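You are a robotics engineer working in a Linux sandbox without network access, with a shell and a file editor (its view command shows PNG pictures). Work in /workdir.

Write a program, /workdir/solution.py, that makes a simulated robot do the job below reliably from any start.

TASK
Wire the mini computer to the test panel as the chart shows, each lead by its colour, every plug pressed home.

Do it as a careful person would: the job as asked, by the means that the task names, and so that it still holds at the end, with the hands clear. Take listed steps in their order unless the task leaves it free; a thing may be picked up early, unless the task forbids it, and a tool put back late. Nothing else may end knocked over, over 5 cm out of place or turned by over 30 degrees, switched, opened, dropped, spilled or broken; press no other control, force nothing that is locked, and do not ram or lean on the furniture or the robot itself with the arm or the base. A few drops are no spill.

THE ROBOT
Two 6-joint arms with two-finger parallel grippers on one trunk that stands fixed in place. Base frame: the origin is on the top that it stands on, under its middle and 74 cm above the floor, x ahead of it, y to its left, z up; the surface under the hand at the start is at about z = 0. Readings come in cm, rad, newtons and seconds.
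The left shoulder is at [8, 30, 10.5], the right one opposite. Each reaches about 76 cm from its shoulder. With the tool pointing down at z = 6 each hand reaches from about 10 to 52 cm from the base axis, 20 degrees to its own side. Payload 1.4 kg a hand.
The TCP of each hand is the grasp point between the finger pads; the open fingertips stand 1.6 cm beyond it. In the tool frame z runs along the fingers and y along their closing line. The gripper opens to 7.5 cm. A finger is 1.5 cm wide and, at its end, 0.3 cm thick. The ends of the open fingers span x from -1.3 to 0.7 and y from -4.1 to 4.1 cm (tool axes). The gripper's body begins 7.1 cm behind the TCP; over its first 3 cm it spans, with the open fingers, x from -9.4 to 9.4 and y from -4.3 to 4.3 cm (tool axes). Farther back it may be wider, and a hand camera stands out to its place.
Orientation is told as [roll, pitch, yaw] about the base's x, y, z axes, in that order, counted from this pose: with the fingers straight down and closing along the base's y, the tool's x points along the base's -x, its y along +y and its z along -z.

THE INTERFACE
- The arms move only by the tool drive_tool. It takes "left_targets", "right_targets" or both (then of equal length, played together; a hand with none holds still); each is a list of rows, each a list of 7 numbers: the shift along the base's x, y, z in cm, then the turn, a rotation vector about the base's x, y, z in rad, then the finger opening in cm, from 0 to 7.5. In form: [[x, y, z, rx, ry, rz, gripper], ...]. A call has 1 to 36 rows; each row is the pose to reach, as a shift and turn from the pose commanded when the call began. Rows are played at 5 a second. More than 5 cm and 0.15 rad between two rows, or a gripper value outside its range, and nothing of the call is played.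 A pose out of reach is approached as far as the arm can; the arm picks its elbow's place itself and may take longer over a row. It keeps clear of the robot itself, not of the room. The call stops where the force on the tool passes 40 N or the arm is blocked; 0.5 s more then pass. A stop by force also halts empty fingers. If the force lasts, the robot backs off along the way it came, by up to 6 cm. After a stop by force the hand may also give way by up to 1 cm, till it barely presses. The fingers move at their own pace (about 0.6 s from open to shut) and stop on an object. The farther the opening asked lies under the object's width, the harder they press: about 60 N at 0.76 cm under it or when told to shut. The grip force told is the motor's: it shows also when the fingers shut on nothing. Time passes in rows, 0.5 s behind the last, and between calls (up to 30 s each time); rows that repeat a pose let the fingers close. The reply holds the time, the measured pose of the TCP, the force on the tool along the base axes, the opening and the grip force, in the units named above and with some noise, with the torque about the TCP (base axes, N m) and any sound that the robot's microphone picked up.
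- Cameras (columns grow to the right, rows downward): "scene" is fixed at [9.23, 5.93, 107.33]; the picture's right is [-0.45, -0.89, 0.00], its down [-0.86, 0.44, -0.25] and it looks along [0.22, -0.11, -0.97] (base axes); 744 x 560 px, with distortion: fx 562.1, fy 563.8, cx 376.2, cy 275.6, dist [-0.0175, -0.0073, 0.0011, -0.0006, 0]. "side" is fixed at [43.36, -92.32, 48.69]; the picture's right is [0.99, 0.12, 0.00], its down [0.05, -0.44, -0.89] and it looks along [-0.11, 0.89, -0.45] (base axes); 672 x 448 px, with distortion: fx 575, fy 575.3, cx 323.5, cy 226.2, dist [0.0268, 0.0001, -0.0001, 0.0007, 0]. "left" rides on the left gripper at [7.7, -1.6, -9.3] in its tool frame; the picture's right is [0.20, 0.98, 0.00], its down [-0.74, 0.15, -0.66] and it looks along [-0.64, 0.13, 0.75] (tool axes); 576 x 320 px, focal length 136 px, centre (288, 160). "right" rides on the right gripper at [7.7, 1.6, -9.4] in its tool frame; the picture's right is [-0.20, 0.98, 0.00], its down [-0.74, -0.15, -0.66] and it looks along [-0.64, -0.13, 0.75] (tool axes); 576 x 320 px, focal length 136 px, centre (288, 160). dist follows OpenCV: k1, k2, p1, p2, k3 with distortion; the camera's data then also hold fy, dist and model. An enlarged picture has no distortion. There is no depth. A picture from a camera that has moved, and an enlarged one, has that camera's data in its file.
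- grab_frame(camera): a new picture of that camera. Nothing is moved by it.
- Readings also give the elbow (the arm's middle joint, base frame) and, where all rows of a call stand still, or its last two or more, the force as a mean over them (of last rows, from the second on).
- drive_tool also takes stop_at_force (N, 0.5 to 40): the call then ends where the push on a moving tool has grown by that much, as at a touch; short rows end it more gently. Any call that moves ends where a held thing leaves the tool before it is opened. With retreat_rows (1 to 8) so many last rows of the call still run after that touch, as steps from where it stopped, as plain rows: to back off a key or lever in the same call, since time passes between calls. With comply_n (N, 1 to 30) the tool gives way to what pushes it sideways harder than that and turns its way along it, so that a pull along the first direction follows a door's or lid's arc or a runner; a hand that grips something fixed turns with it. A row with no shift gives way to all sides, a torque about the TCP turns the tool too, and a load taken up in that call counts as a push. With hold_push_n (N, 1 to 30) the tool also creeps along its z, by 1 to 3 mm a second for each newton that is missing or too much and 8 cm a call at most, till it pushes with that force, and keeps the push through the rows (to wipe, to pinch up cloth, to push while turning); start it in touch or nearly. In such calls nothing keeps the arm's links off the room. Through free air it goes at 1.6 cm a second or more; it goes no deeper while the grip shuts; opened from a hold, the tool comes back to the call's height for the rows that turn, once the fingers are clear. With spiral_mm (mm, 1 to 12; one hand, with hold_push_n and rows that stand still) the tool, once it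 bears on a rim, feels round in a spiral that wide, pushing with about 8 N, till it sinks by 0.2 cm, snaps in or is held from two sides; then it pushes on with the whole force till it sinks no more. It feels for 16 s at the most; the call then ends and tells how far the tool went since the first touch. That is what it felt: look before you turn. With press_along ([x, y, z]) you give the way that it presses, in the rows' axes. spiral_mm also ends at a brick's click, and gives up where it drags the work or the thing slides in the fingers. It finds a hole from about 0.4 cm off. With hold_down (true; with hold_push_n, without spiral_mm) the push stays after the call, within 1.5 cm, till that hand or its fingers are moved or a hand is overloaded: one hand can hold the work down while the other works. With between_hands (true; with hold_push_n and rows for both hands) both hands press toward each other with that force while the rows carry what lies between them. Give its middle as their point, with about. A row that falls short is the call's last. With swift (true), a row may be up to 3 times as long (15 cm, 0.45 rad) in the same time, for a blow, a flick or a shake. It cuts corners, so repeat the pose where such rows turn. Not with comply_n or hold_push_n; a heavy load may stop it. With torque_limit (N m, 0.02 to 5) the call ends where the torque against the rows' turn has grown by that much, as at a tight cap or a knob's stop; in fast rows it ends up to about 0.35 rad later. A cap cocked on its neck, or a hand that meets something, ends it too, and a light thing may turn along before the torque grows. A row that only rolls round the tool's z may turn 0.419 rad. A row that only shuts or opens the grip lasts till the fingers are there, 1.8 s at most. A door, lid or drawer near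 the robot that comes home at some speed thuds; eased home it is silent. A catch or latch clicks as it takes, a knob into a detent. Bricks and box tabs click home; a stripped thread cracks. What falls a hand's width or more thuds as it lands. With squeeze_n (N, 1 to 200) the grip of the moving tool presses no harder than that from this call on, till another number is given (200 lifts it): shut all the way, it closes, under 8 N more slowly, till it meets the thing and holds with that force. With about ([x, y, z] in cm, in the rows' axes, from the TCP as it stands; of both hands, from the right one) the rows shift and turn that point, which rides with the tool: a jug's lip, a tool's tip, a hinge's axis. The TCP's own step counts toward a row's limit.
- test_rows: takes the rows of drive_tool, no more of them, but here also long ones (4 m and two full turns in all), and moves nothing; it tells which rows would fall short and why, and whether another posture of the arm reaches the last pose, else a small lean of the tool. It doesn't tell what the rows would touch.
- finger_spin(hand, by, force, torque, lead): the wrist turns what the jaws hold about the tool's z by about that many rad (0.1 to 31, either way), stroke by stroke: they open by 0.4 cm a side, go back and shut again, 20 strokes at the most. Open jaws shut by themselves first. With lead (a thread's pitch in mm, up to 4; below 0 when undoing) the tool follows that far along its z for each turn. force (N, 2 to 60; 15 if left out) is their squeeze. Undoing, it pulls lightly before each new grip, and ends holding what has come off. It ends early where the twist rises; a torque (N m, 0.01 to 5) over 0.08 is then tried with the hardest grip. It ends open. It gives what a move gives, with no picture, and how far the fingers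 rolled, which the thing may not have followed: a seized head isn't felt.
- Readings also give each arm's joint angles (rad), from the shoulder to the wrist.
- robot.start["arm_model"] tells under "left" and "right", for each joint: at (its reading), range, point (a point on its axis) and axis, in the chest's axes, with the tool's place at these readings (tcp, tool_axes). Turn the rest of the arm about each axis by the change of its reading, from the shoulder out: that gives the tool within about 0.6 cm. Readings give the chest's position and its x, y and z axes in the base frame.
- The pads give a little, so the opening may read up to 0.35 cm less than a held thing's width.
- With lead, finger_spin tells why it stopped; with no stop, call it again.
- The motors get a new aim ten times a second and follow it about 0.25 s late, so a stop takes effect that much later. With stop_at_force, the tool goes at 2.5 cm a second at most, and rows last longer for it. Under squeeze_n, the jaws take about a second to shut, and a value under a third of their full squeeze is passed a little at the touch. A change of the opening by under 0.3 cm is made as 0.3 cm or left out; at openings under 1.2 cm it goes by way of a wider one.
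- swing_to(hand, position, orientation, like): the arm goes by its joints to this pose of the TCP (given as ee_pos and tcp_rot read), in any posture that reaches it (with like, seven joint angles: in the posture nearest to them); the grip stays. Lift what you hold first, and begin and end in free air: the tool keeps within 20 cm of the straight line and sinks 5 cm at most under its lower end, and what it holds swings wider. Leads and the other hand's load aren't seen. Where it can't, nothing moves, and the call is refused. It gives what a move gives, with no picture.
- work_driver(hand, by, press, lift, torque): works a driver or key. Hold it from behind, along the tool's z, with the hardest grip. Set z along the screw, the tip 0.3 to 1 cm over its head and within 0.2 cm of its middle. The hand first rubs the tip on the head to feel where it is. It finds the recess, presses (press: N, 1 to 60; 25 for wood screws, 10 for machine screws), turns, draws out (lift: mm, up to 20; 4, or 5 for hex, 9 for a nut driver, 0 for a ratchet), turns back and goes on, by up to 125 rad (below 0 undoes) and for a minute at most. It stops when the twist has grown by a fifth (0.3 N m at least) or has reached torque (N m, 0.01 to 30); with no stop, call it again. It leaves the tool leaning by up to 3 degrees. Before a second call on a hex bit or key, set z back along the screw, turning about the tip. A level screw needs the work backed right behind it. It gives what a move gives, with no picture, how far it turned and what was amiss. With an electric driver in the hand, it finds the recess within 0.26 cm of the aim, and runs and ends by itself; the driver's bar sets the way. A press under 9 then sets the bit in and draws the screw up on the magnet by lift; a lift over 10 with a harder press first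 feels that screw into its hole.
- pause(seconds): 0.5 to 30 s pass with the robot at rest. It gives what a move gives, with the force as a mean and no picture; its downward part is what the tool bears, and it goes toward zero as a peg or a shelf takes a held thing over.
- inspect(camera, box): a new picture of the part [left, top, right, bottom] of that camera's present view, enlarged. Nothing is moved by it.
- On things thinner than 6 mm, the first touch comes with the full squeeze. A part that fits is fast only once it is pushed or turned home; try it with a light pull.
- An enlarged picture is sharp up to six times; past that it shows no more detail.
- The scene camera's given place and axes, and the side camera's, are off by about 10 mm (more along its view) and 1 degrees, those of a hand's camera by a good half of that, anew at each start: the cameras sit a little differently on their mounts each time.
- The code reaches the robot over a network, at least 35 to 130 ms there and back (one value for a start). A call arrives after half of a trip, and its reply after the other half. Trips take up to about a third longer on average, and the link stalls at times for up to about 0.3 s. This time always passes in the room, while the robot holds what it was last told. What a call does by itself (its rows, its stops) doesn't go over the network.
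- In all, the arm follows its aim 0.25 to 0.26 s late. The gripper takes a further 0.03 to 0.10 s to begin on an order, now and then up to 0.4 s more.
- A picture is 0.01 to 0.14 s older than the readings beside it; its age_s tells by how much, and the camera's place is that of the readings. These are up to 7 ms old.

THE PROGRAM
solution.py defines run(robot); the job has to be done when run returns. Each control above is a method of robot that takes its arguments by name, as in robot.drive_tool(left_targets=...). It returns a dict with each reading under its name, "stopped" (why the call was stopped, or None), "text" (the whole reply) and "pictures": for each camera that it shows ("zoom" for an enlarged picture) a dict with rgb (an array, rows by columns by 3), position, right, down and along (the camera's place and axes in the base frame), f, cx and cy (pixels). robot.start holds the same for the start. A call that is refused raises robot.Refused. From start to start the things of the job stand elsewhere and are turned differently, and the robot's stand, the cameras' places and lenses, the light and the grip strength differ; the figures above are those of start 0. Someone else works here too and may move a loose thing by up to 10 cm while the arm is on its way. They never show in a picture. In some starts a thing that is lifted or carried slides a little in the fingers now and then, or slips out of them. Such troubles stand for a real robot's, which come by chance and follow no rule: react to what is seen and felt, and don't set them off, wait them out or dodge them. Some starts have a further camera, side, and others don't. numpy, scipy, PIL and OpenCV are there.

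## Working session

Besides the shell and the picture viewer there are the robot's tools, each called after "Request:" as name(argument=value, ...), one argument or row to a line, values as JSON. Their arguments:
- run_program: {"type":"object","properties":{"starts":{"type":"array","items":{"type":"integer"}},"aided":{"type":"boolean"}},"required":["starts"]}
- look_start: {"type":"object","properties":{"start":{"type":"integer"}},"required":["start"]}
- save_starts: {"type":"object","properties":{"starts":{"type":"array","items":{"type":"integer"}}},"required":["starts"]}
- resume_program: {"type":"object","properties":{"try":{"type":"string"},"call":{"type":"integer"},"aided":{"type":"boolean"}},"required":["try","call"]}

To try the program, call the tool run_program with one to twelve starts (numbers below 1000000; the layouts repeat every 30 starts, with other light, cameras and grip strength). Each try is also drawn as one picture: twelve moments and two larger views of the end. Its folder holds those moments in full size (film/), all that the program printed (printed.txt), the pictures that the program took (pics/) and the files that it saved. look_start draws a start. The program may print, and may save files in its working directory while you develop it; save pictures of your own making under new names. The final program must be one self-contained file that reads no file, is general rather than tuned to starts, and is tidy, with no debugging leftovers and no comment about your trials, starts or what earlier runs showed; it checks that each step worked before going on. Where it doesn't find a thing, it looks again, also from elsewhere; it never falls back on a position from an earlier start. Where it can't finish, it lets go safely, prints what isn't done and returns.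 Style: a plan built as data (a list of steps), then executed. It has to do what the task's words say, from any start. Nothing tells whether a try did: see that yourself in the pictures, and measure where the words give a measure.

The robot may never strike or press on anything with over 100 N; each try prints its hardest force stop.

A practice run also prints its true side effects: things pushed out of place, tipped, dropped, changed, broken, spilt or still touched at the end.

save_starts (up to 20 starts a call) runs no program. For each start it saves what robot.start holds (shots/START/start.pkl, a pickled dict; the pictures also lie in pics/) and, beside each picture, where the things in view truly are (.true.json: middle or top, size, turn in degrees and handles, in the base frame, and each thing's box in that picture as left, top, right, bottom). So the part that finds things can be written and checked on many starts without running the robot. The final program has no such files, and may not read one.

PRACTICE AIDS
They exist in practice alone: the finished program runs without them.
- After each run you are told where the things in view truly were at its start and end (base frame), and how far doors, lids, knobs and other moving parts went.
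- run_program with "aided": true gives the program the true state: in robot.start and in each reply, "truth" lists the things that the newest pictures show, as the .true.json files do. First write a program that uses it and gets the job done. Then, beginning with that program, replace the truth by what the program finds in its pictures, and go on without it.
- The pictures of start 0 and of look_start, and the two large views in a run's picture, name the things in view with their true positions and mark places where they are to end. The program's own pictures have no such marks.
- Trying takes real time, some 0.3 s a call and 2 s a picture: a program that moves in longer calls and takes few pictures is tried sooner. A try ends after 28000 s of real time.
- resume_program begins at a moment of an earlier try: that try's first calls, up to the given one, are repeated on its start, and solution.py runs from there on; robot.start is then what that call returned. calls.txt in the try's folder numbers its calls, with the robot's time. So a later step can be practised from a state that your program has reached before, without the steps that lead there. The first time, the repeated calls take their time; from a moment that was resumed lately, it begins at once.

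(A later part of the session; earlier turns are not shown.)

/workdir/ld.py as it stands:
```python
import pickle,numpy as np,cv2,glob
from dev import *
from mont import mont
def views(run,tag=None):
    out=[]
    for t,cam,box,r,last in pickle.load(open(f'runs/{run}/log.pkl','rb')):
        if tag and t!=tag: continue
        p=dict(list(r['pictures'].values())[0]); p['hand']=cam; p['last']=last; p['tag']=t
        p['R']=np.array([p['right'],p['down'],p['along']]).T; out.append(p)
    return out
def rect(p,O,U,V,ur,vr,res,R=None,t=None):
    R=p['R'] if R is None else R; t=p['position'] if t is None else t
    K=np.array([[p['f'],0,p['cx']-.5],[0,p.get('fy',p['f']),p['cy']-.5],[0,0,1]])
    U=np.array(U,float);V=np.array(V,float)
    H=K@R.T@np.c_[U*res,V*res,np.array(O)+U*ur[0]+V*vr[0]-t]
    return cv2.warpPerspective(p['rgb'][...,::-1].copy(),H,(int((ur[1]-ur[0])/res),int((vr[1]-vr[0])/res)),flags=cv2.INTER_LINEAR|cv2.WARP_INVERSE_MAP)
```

```bash
cd /workdir; ls -la; cat dev.py; cat solution.py
```

```text
total 120
drwxr-xr-x  8 agent agent  4096 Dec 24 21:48 .
drwxr-xr-x 22 root  root   4096 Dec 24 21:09 ..
drwxr-xr-x  2 agent agent  4096 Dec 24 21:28 __pycache__
-rw-r--r--  1 agent agent   707 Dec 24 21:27 an1.py
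-rw-r--r--  1 agent agent  2993 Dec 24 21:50 dbundle.py
-rw-r--r--  1 agent agent  4743 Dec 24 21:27 dev.py
-rw-r--r--  1 agent agent  1858 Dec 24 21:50 dmodel.py
-rw-r--r--  1 agent agent  8710 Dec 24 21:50 face_left.pkl
-rw-r--r--  1 agent agent  7857 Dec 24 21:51 face_right.pkl
-rw-r--r--  1 agent agent  2431 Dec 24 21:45 fing.pkl
-rw-r--r--  1 agent agent  2403 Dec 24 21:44 fmodel.py
-rw-r--r--  1 agent agent   856 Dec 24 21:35 ld.py
-rw-r--r--  1 agent agent   802 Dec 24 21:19 mont.py
drwxr-xr-x  2 agent agent  4096 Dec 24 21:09 pics
-rw-r--r--  1 agent agent  2804 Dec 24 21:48 pmodel.py
-rw-r--r--  1 agent agent  2579 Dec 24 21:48 pmodel2.py
-rw-r--r--  1 agent agent  1387 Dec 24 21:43 reach.py
drwxr-xr-x 13 agent agent  4096 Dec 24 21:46 runs
drwxr-xr-x 32 agent agent  4096 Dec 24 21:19 shots
-rw-r--r--  1 agent agent   808 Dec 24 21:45 solution.py
drwxr-xr-x  3 agent agent  4096 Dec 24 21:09 start0
drwxr-xr-x  2 agent agent  4096 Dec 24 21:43 v
-rw-r--r--  1 agent agent 12575 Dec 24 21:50 vis.py
import numpy as np, pickle, os, time
from scipy.spatial.transform import Rotation as Rot
R0=np.diag([-1.,1,-1])
def rpy(r,p,y): return Rot.from_euler('xyz',[r,p,y]).as_matrix()@R0
def pose(rep,h): return np.array(rep[h+'_ee_pos'],float), rpy(*rep[h+'_tcp_rot'])
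def rv(R): return Rot.from_matrix(R).as_rotvec()
def rm(v): return Rot.from_rotvec(v).as_matrix()
class Dev:
    def __init__(s,robot):
        s.r=robot; s.last=robot.start; s.cmd={h:pose(robot.start,h) for h in('left','right')}; s.g={'left':7.5,'right':7.5}; s.log=[]
    def move(s,goals,step=3.,hold=1,**kw):
        n=1
        for h,(p,R,g) in goals.items():
            n=max(n,int(np.ceil(np.linalg.norm(p-s.cmd[h][0])/step)),int(np.ceil(np.linalg.norm(rv(R@s.cmd[h][1].T))/0.12)))
        args={}
        for h,(p,R,g) in goals.items():
            d=np.array(p)-s.cmd[h][0]; w=rv(R@s.cmd[h][1].T)
            args[h+'_targets']=[[*map(float,d*min(1,k/n)),*map(float,w*min(1,k/n)),g] for k in range(1,n+1+hold)]
            s.cmd[h]=(np.array(p,float),R)
        s.last=s.r.drive_tool(**args,**kw)
        for h in goals:
            p,R=pose(s.last,h)
            print(h,'t',s.last['t'],'cmd',np.round(s.cmd[h][0],2),'err',np.round(p-s.cmd[h][0],2),np.round(np.degrees(rv(R@s.cmd[h][1].T)),1),'F',s.last[h+'_force'],'gap',s.last[h+'_finger_gap'],s.last['stopped'])
        return s.last
    def snap(s,cam,box=None,tag=''):
        r=s.r.grab_frame(camera=cam) if box is None else s.r.inspect(camera=cam,box=[int(b) for b in box])
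        s.log.append((tag,cam,box,r,s.last)); return r
    def save(s,name='log.pkl'): pickle.dump(s.log,open(name,'wb'))
IDX=[0,1,3,4,5,6]
def skew(a): return np.array([[0,-a[2],a[1]],[a[2],0,-a[0]],[-a[1],a[0],0]])
class Kin:
    def __init__(s,start,h):
        m=start['arm_model'][h]; c=np.array(start['chest position'])
        s.at=np.array(m['at'])[IDX]; s.lim=np.array(m['range'])[IDX]; s.pt=np.array(m['point'])[IDX]+c
        s.ax=np.array(m['axis'])[IDX]; s.ax/=np.linalg.norm(s.ax,axis=1)[:,None]; s.tcp=np.array(m['tcp'])+c
        u,_,v=np.linalg.svd(np.array(m['tool_axes']).T); s.R=u@v
        s.K=[skew(a) for a in s.ax]
    def fk(s,q,jac=False):
        R=np.eye(3); t=np.zeros(3); P=[];Ax=[]
        for i in range(6):
            P.append(R@s.pt[i]+t); Ax.append(R@s.ax[i])
            a=q[i]-s.at[i]; K=s.K[i]; Ri=np.eye(3)+np.sin(a)*K+(1-np.cos(a))*K@K
            t=t+R@(s.pt[i]-Ri@s.pt[i]); R=R@Ri
        p=R@s.tcp+t
        if not jac: return p,R@s.R
        Ax=np.array(Ax); return p,R@s.R,np.vstack([np.cross(Ax,p-np.array(P)).T,Ax.T])
    def ik(s,p,R,q,lim=True):
        q=np.array(q,float); W=np.array([1,1,1,20,20,20.])
        for i in range(60):
            pp,RR,J=s.fk(q,True); e=np.r_[p-pp,rv(R@RR.T)]*W
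            if np.linalg.norm(e)<1e-4: break
            J=J*W[:,None]; d=np.linalg.solve(J.T@J+0.05*np.eye(6),J.T@e); d*=min(1,0.4/np.abs(d).max())
            q=q+d
            if lim: q=np.clip(q,s.lim[:,0],s.lim[:,1])
        return q,np.linalg.norm(e)
def joints(rep,h): return np.array(rep[h+'_joint angles'])[IDX]
BAND=np.array([9,20,-20,16,14,13])*1e-3
class Dev2(Dev):
    def __init__(s,robot):
        super().__init__(robot); s.K={h:Kin(robot.start,h) for h in('left','right')}; s.rec=[]
    def q(s,h): return s.K[h].ik(*pose(s.last,h),joints(s.last,h),lim=False)[0]
    def jrows(s,h,qs,g,**kw):
        rows=[]
        for q in qs:
            p,R=s.K[h].fk(q); rows.append([*map(float,p-s.cmd[h][0]),*map(float,rv(R@s.cmd[h][1].T)),g])
        s.cmd[h]=(p,R); s.last=s.r.drive_tool(**{h+'_targets':rows},**kw)
        if s.last['stopped']: print('STOP',s.last['stopped'])
        s.rec.append(dict(h=h,t=s.last['t'],qs=qs,q=s.q(h),J=s.K[h].fk(s.q(h),True)[2],F=np.r_[s.last[h+'_force'],s.last[h+'_torque']]))
    def settle(s,h,p,R,g):
        q=s.K[h].ik(np.array(p,float),R,s.q(h))[0]
        s.jrows(h,[q+BAND*(2.3-1.5*k/12)*(-1)**k for k in range(13)]+[q],g); s.show(h,'settle')
    def show(s,h,tag):
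        p,R=pose(s.last,h); print(tag,h,'t',s.last['t'],'at',np.round(p,2),'err',np.round(p-s.cmd[h][0],2),np.round(np.degrees(rv(R@s.cmd[h][1].T)),1),'F',s.last[h+'_force'],'gap',s.last[h+'_finger_gap'],s.last[h+'_gripper_force'])
    def look(s,h,P,zoom,tag=''):
        c=s.cam(h); v=np.array([c['right'],c['down'],c['along']])@(np.array(P)-c['position']); u=c['f']*v[:2]/v[2]+[288,160]
        w,hh=288/zoom,160/zoom; u=np.clip(u,[w,hh],[576-w,320-hh])
        return s.snap(h,[u[0]-w,u[1]-hh,u[0]+w,u[1]+hh],tag)
    def cam(s,h):
        p0,Ra=pose(s.r.start,h); c=s.r.start['pictures'][h]; p,R=pose(s.last,h); D=R@Ra.T
        return dict(position=D@(c['position']-p0)+p,right=D@c['right'],down=D@c['down'],along=D@c['along'],f=c['f'])
def Rz(a): return rm([0,0,a])
import sys,os,io; sys.path.insert(0,'/workdir')
import numpy as np
from dev import *
def run(robot):
    sys.stdout=open('out.txt','w')
    d=Dev2(robot); A=np.array; H=('left','right'); S={'left':1,'right':-1}
    d.move({k:(A([33,S[k]*30,16.]),rpy(0,0,0),7.5) for k in H})
    T={t['name'].split()[0]:t for t in robot.start['truth'] if 'plug' in t['name'] and t['centre'][1]<0}
    h='right'
    for c in T:
        P=A(T[c]['centre']); y=np.radians(T[c]['yaw']+90-360*(T[c]['yaw']>0))
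        for pit,yaw,back,up in [(0.45,0.0,-1,4),(0,-0.3,-5,4),(0.45,y+.15,0,4),(0.0,y+.5,-3,3)]:
            if P[0]<25 and yaw>-0.5: yaw=-0.6;pit=0.1
            R=rpy(0,-pit,yaw); d.move({h:(P+[-back*np.cos(yaw),-back*np.sin(yaw),up],R,7.5)}); d.last=robot.pause(seconds=.5)
            d.look(h,P,3.5,c)
    d.save()
```

```bash
cd /workdir; cat vis.py; cat dmodel.py
```

```text
import numpy as np, cv2
from scipy.spatial.transform import Rotation

def turn(v): return Rotation.from_rotvec(v).as_matrix()
def rotvec(R): return Rotation.from_matrix(R).as_rotvec()
def frame(p=(0,0,0),R=None):
    T=np.eye(4); T[:3,3]=p
    if R is not None: T[:3,:3]=R
    return T
def inv(T): return frame(-T[:3,:3].T@T[:3,3],T[:3,:3].T)
def apply(T,P): return np.asarray(P)@T[:3,:3].T+T[:3,3]
def twist(x): return frame(x[:3],turn(x[3:6]))
def untwist(T): return np.r_[T[:3,3],rotvec(T[:3,:3])]
def unit(v): return v/np.maximum(np.linalg.norm(v,axis=-1,keepdims=True),1e-9)

class View:
    def __init__(s,p):
        s.rgb=np.asarray(p['rgb'],np.float32); s.f=p['f']; s.c=np.array([p['cx']-.5,p['cy']-.5]); s.h,s.w=s.rgb.shape[:2]
        u,_,v=np.linalg.svd(np.array([p['right'],p['down'],p['along']]).T); s.T=frame(p['position'],u@v)
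        s.hidden=np.zeros((s.h,s.w),np.float32)
    def project(s,P): return s.f*P[...,:2]/np.maximum(P[...,2:],0.1)+s.c
    def homography(s,T,u0,v0,res):
        K=np.array([[s.f,0,s.c[0]],[0,s.f,s.c[1]],[0,0,1]])
        return K@np.c_[-T[:3,1]*res,-T[:3,2]*res,apply(T,[0,-u0,-v0])]
    def sample(s,img,px):
        px=np.asarray(px,np.float32); return cv2.remap(img,px[...,0],px[...,1],cv2.INTER_LINEAR,borderMode=cv2.BORDER_REPLICATE)
    def clear(s,px,m=3):
        ok=(px[:,0]>m)&(px[:,0]<s.w-1-m)&(px[:,1]>m)&(px[:,1]<s.h-1-m)
        return ok&(s.sample(s.hidden,px[None])[0]<0.5)

# left bearing, right end, advance in 1/2048 em
REG=dict(A=(4,1362,1366),B=(168,1258,1366),C=(104,1381,1479),D=(168,1381,1479),E=(168,1278,1366),H=(168,1312,1479),I=(189,380,569),K=(168,1343,1366),L=(168,1071,1139),N=(168,1312,1479),O=(97,1495,1593),P=(168,1258,1366),R=(168,1384,1479),S=(93,1272,1366),T=(46,1204,1251),U=(158,1321,1479),Y=(45,1321,1366))
BOLD=dict(A=(51,1425,1479),B=(137,1386,1479),D=(137,1393,1479),E=(137,1286,1366),I=(137,432,569),L=(137,1188,1251),N=(137,1341,1479),O=(84,1507,1593),P=(137,1296,1366),R=(137,1437,1479),S=(59,1286,1366),U=(123,1353,1479),V=(14,1352,1366),W=(2,1931,1933))
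KERN={'LY':-152,' A':-76,'T ':-37,'P ':-37}
def letters(word,bold):
    x=0; out=[]
    for i,ch in enumerate(word):
        a,b,adv=(BOLD if bold else REG).get(ch,(0,0,569))
        if ch!=' ': out.append((ch,(x+a)/1409,(x+b)/1409))
        x+=adv+KERN.get(word[i:i+2],0)
    mid=(out[0][1]+out[-1][2])/2
    return [(ch,a-mid,b-mid) for ch,a,b in out]
def glyph(ch,bold):
    im=np.zeros((200,200),np.uint8); cv2.putText(im,ch,(30,150),cv2.FONT_HERSHEY_SIMPLEX,4,255,19 if bold else 12)
    x,y,w,h=cv2.boundingRect(im); return im[y:y+h,x:x+w].astype(np.float32)/255
RES=0.02
class Face:
    def __init__(s,spec):
        s.__dict__.update(spec); n=len(s.labels); s.us=(np.arange(n)-(n-1)/2)*s.pitch
        s.u0,s.v0=-s.half-1,-s.top-0.6; W,H=int((2*s.half+2)/RES),int((s.top+s.bottom+1.2)/RES)
        s.ink=np.zeros((H,W),np.float32); s.patches=[]
        for k,((word,cap,du,dv),u) in enumerate(zip(s.labels,s.us)):
            for ch,a,b in letters(word,s.bold):
                g=glyph(ch,s.bold); x0,x1=(u+du+np.array([a,b])*cap-s.u0)/RES; y0,y1=(-s.rise+dv+np.array([-.5,.5])*cap-s.v0)/RES
                g=cv2.GaussianBlur(np.pad(g,8),(0,0),1); sx,sy=(x1-x0)/(g.shape[1]-16),(y1-y0)/(g.shape[0]-16)
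                s.ink+=cv2.warpAffine(g,np.array([[sx,0,x0-7.5*sx],[0,sy,y0-7.5*sy]]),(W,H))
                m=0.3*cap/RES; s.patches.append((k,int(x0-m),int(y0-m*.7),int(x1+m),int(y1+m*.7)))
    def point(s,x,y): return np.stack([0*x,-(s.u0+x*RES),-(s.v0+y*RES)],-1)
    def flat(s,view,T,scale=1,pad=0):
        Hm=view.homography(T,s.u0-pad*RES*scale,s.v0-pad*RES*scale,RES*scale); size=(s.ink.shape[1]//scale+2*pad,s.ink.shape[0]//scale+2*pad)
        fl=cv2.INTER_LINEAR|cv2.WARP_INVERSE_MAP
        return cv2.warpPerspective(view.rgb,Hm,size,flags=fl,borderMode=cv2.BORDER_REPLICATE),cv2.warpPerspective(view.hidden,Hm,size,flags=fl,borderValue=1)
    def coarse(s,view,T0):
        sc=5; tpl=cv2.GaussianBlur(s.ink*s.sign,(0,0),3)
        for u,(w,h) in zip(s.us,s.frames):
            a=((np.array([u-w/2+.1,-h/2+.1])-[s.u0,s.v0])/RES).astype(int); b=((np.array([u+w/2-.1,h/4])-[s.u0,s.v0])/RES).astype(int)
            tpl[a[1]:b[1],a[0]:b[0]]=-1 if s.sign<0 else -0.15
        tpl=cv2.GaussianBlur(tpl,(0,0),3)[::sc,::sc]; band=lambda a:cv2.GaussianBlur(a,(0,0),1)-cv2.GaussianBlur(a,(0,0),4)
        x0,x1,y0,y1=14,tpl.shape[1]-14,9,tpl.shape[0]-16; tpl=band(tpl)[y0:y1,x0:x1]; pad=80
        def score(x):
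            T=inv(view.T)@T0@twist(np.array([x[0],0,-0.6*x[0],x[2],0,x[1]])); im,_=s.flat(view,T,sc,pad)
            g=band(np.log(im.mean(2)+40)); g=np.clip(g,-.3,.3)
            r=cv2.matchTemplate(g,tpl,cv2.TM_CCOEFF_NORMED); _,v,_,(i,j)=cv2.minMaxLoc(r)
            return v,T@frame([0,-(i-pad-x0)*RES*sc,-(j-pad-y0)*RES*sc])
        res=[(score((a,b,c))[0],a,b,c) for a in np.arange(-6,6.1,1) for b in (-.2,-.1,0,.1,.2) for c in (-.06,0,.06)]
        v,*x=max(res); x=np.array(x)
        for st in (1,1,.5,.5,.25):
            for k,d in enumerate((.5,.05,.03)):
                for sg in (-1,1):
                    y=x.copy(); y[k]+=sg*d*st; w=score(y)[0]
                    if w>v: v,x=w,y
        return score(x)
    def match(s,view,T,reach):
        pad=int(reach/RES)+1; im,hid=s.flat(view,T,1,pad); g=cv2.GaussianBlur(im.mean(2),(0,0),1.5)*s.sign
        tpl=cv2.GaussianBlur(s.ink,(0,0),2.3); X=[];Y=[];I=[]
        for n,(k,x0,y0,x1,y1) in enumerate(s.patches):
            if hid[y0+pad:y1+pad,x0+pad:x1+pad].max()>0.5: continue
            r=cv2.matchTemplate(g[y0:y1+2*pad,x0:x1+2*pad],tpl[y0:y1,x0:x1],cv2.TM_CCOEFF_NORMED); _,v,_,(i,j)=cv2.minMaxLoc(r)
            if v<0.68 or min(i,j)<1 or max(i,j)>2*pad-1: continue
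            dx=i-pad+.5*(r[j,i-1]-r[j,i+1])/(r[j,i-1]-2*v+r[j,i+1]-1e-9); dy=j-pad+.5*(r[j-1,i]-r[j+1,i])/(r[j-1,i]-2*v+r[j+1,i]-1e-9)
            cx,cy=np.float64((x0+x1)/2),np.float64((y0+y1)/2)
            X.append(s.point(cx,cy)); Y.append(s.point(cx+dx,cy+dy)); I.append((n,k,v))
        return np.array(X).reshape(-1,3),view.project(apply(T,np.array(Y).reshape(-1,3))),I
    def edge_points(s):
        P=[];N=[];I=[]
        for k,(u,(w,h)) in enumerate(zip(s.us,s.frames)):
            for a in (-.3,0,.3):
                for sg in (-1,1):
                    P+=[[0,-u+sg*w/2,a*h]]; N+=[[0,sg,0]]; I+=[(k,0,sg,a)]
                    if sg>0 or s.sign<0: P+=[[0,-u+a*w,sg*h/2]]; N+=[[0,0,sg]]; I+=[(k,1,sg,a)]
        for u in np.arange(-s.half+2,s.half-1.9,.6): P+=[[.1,u,-s.bottom]]; N+=[[0,0,-1]]; I+=[(-1,1,-1,0)]
        return np.array(P),np.array(N,float),I
    def edges(s,view,T,reach):
        P,N,I=s.edge_points(); A=np.cross(N,[1,0,0]); ds=np.arange(-reach-.04,reach+.041,.01)
        px=view.project(apply(T,P[:,None,None]+ds[None,:,None,None]*N[:,None,None]+np.linspace(-.1,.1,7)[None,None,:,None]*A[:,None,None]))
        c=view.sample(view.rgb,px.reshape(len(P),-1,2)).reshape(len(P),len(ds),7,3).mean(2)
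        g=np.where(np.array([i[0]<0 for i in I])[:,None],c@np.array(s.foot_tint),c@np.array(s.frame_tint)); g=g[:,:-4]-g[:,4:]; j=g[:,2:-2].argmax(1)+2; i=np.arange(len(P))
        off=ds[j+2]+.01*np.clip(.5*(g[i,j-1]-g[i,j+1])/(g[i,j-1]-2*g[i,j]+g[i,j+1]-1e-9),-1,1)
        ok=(j>2)&(j<g.shape[1]-3)&(g[i,j]>3)&view.clear(px[:,len(ds)//2,3])
        Y=view.project(apply(T,P+off[:,None]*N)); d=unit(view.project(apply(T,P+off[:,None]*N+A*.1))-Y)
        return P[ok],Y[ok],np.c_[d[:,1],-d[:,0]][ok],[I[k] for k in np.flatnonzero(ok)]

def solve(resid,x0,sig,scale=2.,n=8):
    x=np.array(x0,float); sig=np.asarray(sig,float)
    for it in range(n):
        r=resid(x); J=np.stack([(resid(x+np.eye(len(x))[k]*1e-4)-r)/1e-4 for k in range(len(x))],1)
        w=1/(1+(r/(scale*(3 if it<2 else 1)))**2); Hs=J.T@(J*w[:,None])+np.diag(sig**-2)
        x=x-np.linalg.solve(Hs,J.T@(w*r)+x/sig**2)
    return x,np.linalg.inv(Hs),resid(x)

def hull(view,P):
    px=view.project(P); k=cv2.convexHull(px.astype(np.float32),returnPoints=False,clockwise=False)[:,0]
    return k,px[k]
def inside(poly,px,margin):
    n=unit(np.roll(poly,-1,0)-poly); d=px[:,None]-poly[None]
    return (d[...,0]*n[:,1]-d[...,1]*n[:,0]).max(1)<margin
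def outline(view,parts,T,step,cover=None,margin=3):
    """Points along the silhouette: part number, the two corners each lies between, share, pixel, outward normal."""
    hulls=[hull(view,apply(T,P)) for P in parts]; out=[]
    for i,(k,poly) in enumerate(hulls):
        d=np.roll(poly,-1,0)-poly; L=np.linalg.norm(d,axis=1); c=np.r_[0,np.cumsum(L)]
        s=np.arange(step/2,min(c[-1],6000),step); e=np.searchsorted(c,s,side='right')-1; f=(s-c[e])/L[e]
        px=poly[e]+d[e]*f[:,None]; n=unit(d[e])@np.array([[0,-1],[1,0]]); a,b=k[e],np.roll(k,-1)[e]
        z=apply(T,parts[i])[:,2]; f=f*z[a]/(f*z[a]+(1-f)*z[b])
        ok=view.clear(px) if len(px) else np.zeros(0,bool)
        for j,(_,other) in enumerate(hulls):
            if j!=i and (cover is None or j in cover[i]): ok&=~inside(other,px+n*margin*.7,margin*.3)
        out.append((np.full(ok.sum(),i),a[ok],b[ok],f[ok],px[ok],n[ok]))
    return [np.concatenate(x) for x in zip(*out)]
def points_of(parts,part,a,b,f):
    first=np.r_[0,np.cumsum([len(p) for p in parts])][part]; P=np.concatenate(parts)
    return P[first+a]*(1-f[:,None])+P[first+b]*f[:,None]
def find_edges(view,like,px,n,reach):
    """Moves each point along its normal to where `like` falls off."""
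    ds=np.arange(-reach-4,reach+4.1,.5); t=n[:,::-1]*[1,-1]
    g=px[:,None,None]+ds[None,:,None,None]*n[:,None,None]+np.array([-1.5,0,1.5])[None,None,:,None]*t[:,None,None]
    g=g.reshape(len(px),-1,2)
    c=view.sample(view.rgb,g).reshape(len(px),-1,3,3).mean(2); c=c/np.sqrt(c.mean((1,2),keepdims=True)+3)/2; l=view.sample(like,g).reshape(len(px),-1,3).mean(2)
    grad=np.linalg.norm(c[:,10:-6]+c[:,9:-7]-c[:,6:-10]-c[:,7:-9],axis=2); fall=(l[:,:-16]+l[:,2:-14]+l[:,4:-12]-l[:,16:]-l[:,14:-2]-l[:,12:-4])/3
    ds=ds[8:-8]; score=np.sqrt(grad)*np.clip(fall,0,None)*np.exp(-.5*(ds/reach)**2); i=np.arange(len(px)); j=score.argmax(1)
    near=np.abs(np.arange(len(ds))-j[:,None])<=3; j=(grad*near).argmax(1); ok=(j>0)&(j<len(ds)-1)&(fall[i,j]>.2); j=np.clip(j,1,len(ds)-2)
    off=ds[j]+.5*np.clip(.5*(grad[i,j-1]-grad[i,j+1])/(grad[i,j-1]-2*grad[i,j]+grad[i,j+1]-1e-9),-1,1)
    return px+n*off[:,None],ok&(grad[i,j]>.5)
def finger_parts(levels,gap):
    out=[]
    for sg in (1,-1):
        rings=[np.array([[a,i,z],[b,i,z],[b,t,z],[a,(t+i)*.5,z]])*[1,sg,1]+[0,sg*gap/2,0] for z,a,b,i,t in levels]
        out+=[np.r_[a,b] for a,b in zip(rings,rings[1:])]
    return out
def dark_like(view):
    g=cv2.GaussianBlur(view.rgb,(0,0),.8); mat=np.median(g[:view.h//3].reshape(-1,3),0)
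    return np.clip(1.4-1.4*g[...,2]/mat[2],0,1)

_B=unit(np.array([[i,j,k] for i in range(5) for j in range(5) for k in range(5) if max(i,j,k)==4 and (i+j+k)%2==0],float))
_S=np.array([[i,j,k] for i in(-1,1) for j in(-1,1) for k in(-1,1)],float)
def ring(x,r): a=np.arange(32)*np.pi/16; return np.c_[np.full(32,x),r*np.cos(a),r*np.sin(a)]
def plug_parts(d,round_tip):
    L,w,h,r,tl,tw,th,bl,r0,r1=d
    body=((np.array([L,w,h])/2-r+_B*r)[None]*_S[:,None]).reshape(-1,3)+[-L/2,0,0]
    tip=np.r_[ring(0,tw/2),ring(tl,tw/2)] if round_tip else _S*[tl/2,tw/2,th/2]+[tl/2,0,0]
    return [body,tip,np.r_[ring(-L,r0),ring(-L-bl,r1)]]
def likeness(view,colour):
    """How much each pixel looks like a plug of this colour, and how little like the mat."""
    g=cv2.GaussianBlur(view.rgb,(0,0),.8)+6; px=g[::4,::4].reshape(-1,3); blue=(px[:,2]-px[:,0])/px.sum(1)
    mat=np.median(px[(blue>np.percentile(blue,55))],0); R,G,B=np.log(g/mat).transpose(2,0,1)
    off=np.clip((R-B)/.35,0,1)
    own={'red':(R-G-.2)/.8,'green':(G-(R+B)/2-.1)/.5,'yellow':((R+G)/2-B-.4)/.8,'white':np.minimum((R+.05)/.4,(R-B)/.3),'black':(-B-.35)/.6}[colour]
    return np.clip(own,0,1),off
def plug_edges(view,likes,parts,T,reach,step=4):
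    behind=apply(inv(T),[0,0,0])[0]<0
    cable=np.r_[parts[2][32:],parts[2][32:]-[1.5,0,0]]
    o=outline(view,parts+[cable],T,step,[[2,3] if behind else [1,2],[0],[0,3],[]]); keep=o[0]<3
    o=[a[keep] for a in o]; Q=o[4].copy(); ok=np.zeros(len(Q),bool)
    for like,m in ((likes[0],o[0]!=1),(likes[1],o[0]==1)):
        if m.any(): Q[m],ok[m]=find_edges(view,like,o[4][m],o[5][m],reach)
    return o,Q,ok
def mask_fingers(view,T,levels,gap):
    m=np.zeros((view.h,view.w),np.uint8)
    for P in finger_parts(levels,gap): cv2.fillConvexPoly(m,np.round(hull(view,apply(T,P))[1]).astype(np.int32),1)
    view.hidden=cv2.dilate(m,np.ones((9,9),np.uint8)).astype(np.float32)
from ld import *; from vis import *
np.set_printoptions(precision=3,suppress=True,linewidth=200)
FR=[[1.0,1.0],[1.86,.9],[1.66,.9],[1.66,.9],[1.62,1.26]]
SPEC={'left':dict(pitch=4,half=10.6,top=3.3,bottom=1.95,rise=1.89,bold=True,sign=1,frame_tint=(0,.5,.5),foot_tint=(-1,0,0),labels=[['POWER',.587,0,0],['VIDEO',.714,-.02,0],['USB A',.723,0,0],['USB B',.709,0,0],['LAN',.907,0,0]],frames=list(FR)),
'right':dict(pitch=4,half=12.6,top=3.3,bottom=1.95,rise=1.92,bold=False,sign=-1,frame_tint=(-1,0,0),foot_tint=(0,.5,.5),labels=[['SUPPLY',.571,0,0],['SCREEN',.531,0,0],['KEYS',.838,0,0],['DISK',.883,0,0],['TEST NET',.462,0,0],['SHOP NET',.432,0,0]],frames=FR+FR[-1:])}
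def fitface(F,v,T,edges=True):
    for reach in (.35,.15,.1):
        X,Y,I=F.match(v,T,reach); pxcm=v.f/T[2,3]
        if len(X)<4: return None
        P,Q,N,I2=F.edges(v,T,0.12 if reach>.12 else .07)
        if reach>.2: P,Q,N=P[:0],Q[:0],N[:0]
        def res(x):
            Tx=T@twist(x); return np.r_[(v.project(apply(Tx,X))-Y).ravel()/(.012*pxcm),((v.project(apply(Tx,P))-Q)*N).sum(1)/(.02*pxcm)]
        x,C,r=solve(res,np.zeros(6),[1,1,1,.1,.03,.1]); T=T@twist(x)
    return T,(X,Y,I,P,Q,N,I2),r
if __name__=='__main__':
  ims=[]
  for h in SPEC:
    F=Face(SPEC[h]); V=[View(v) for v in views('008_start2','dev') if v['hand']==h]
    for v in V[:2]:
        sc,T=F.coarse(v,frame([41,17,4] if h=='left' else [43,-25,4])); 
        T,(X,Y,I,P,*_),r=fitface(F,v,T); print(h,sc,untwist(v.T@T),len(X),len(P),np.median(abs(r)),np.mean([i[2] for i in I]))
        im=F.flat(v,T)[0][...,::-1].astype(np.uint8).copy(); cv2.drawContours(im,cv2.findContours((F.ink>.5).astype(np.uint8),cv2.RETR_LIST,1)[0],-1,(0,0,255))
        for p in F.edge_points()[0]: im[int(round((-p[2]-F.v0)/RES)),int(round((-p[1]-F.u0)/RES))]=(0,255,0)
        ims.append(im)
  cv2.imwrite('v/a.png',mont(ims,1))
```

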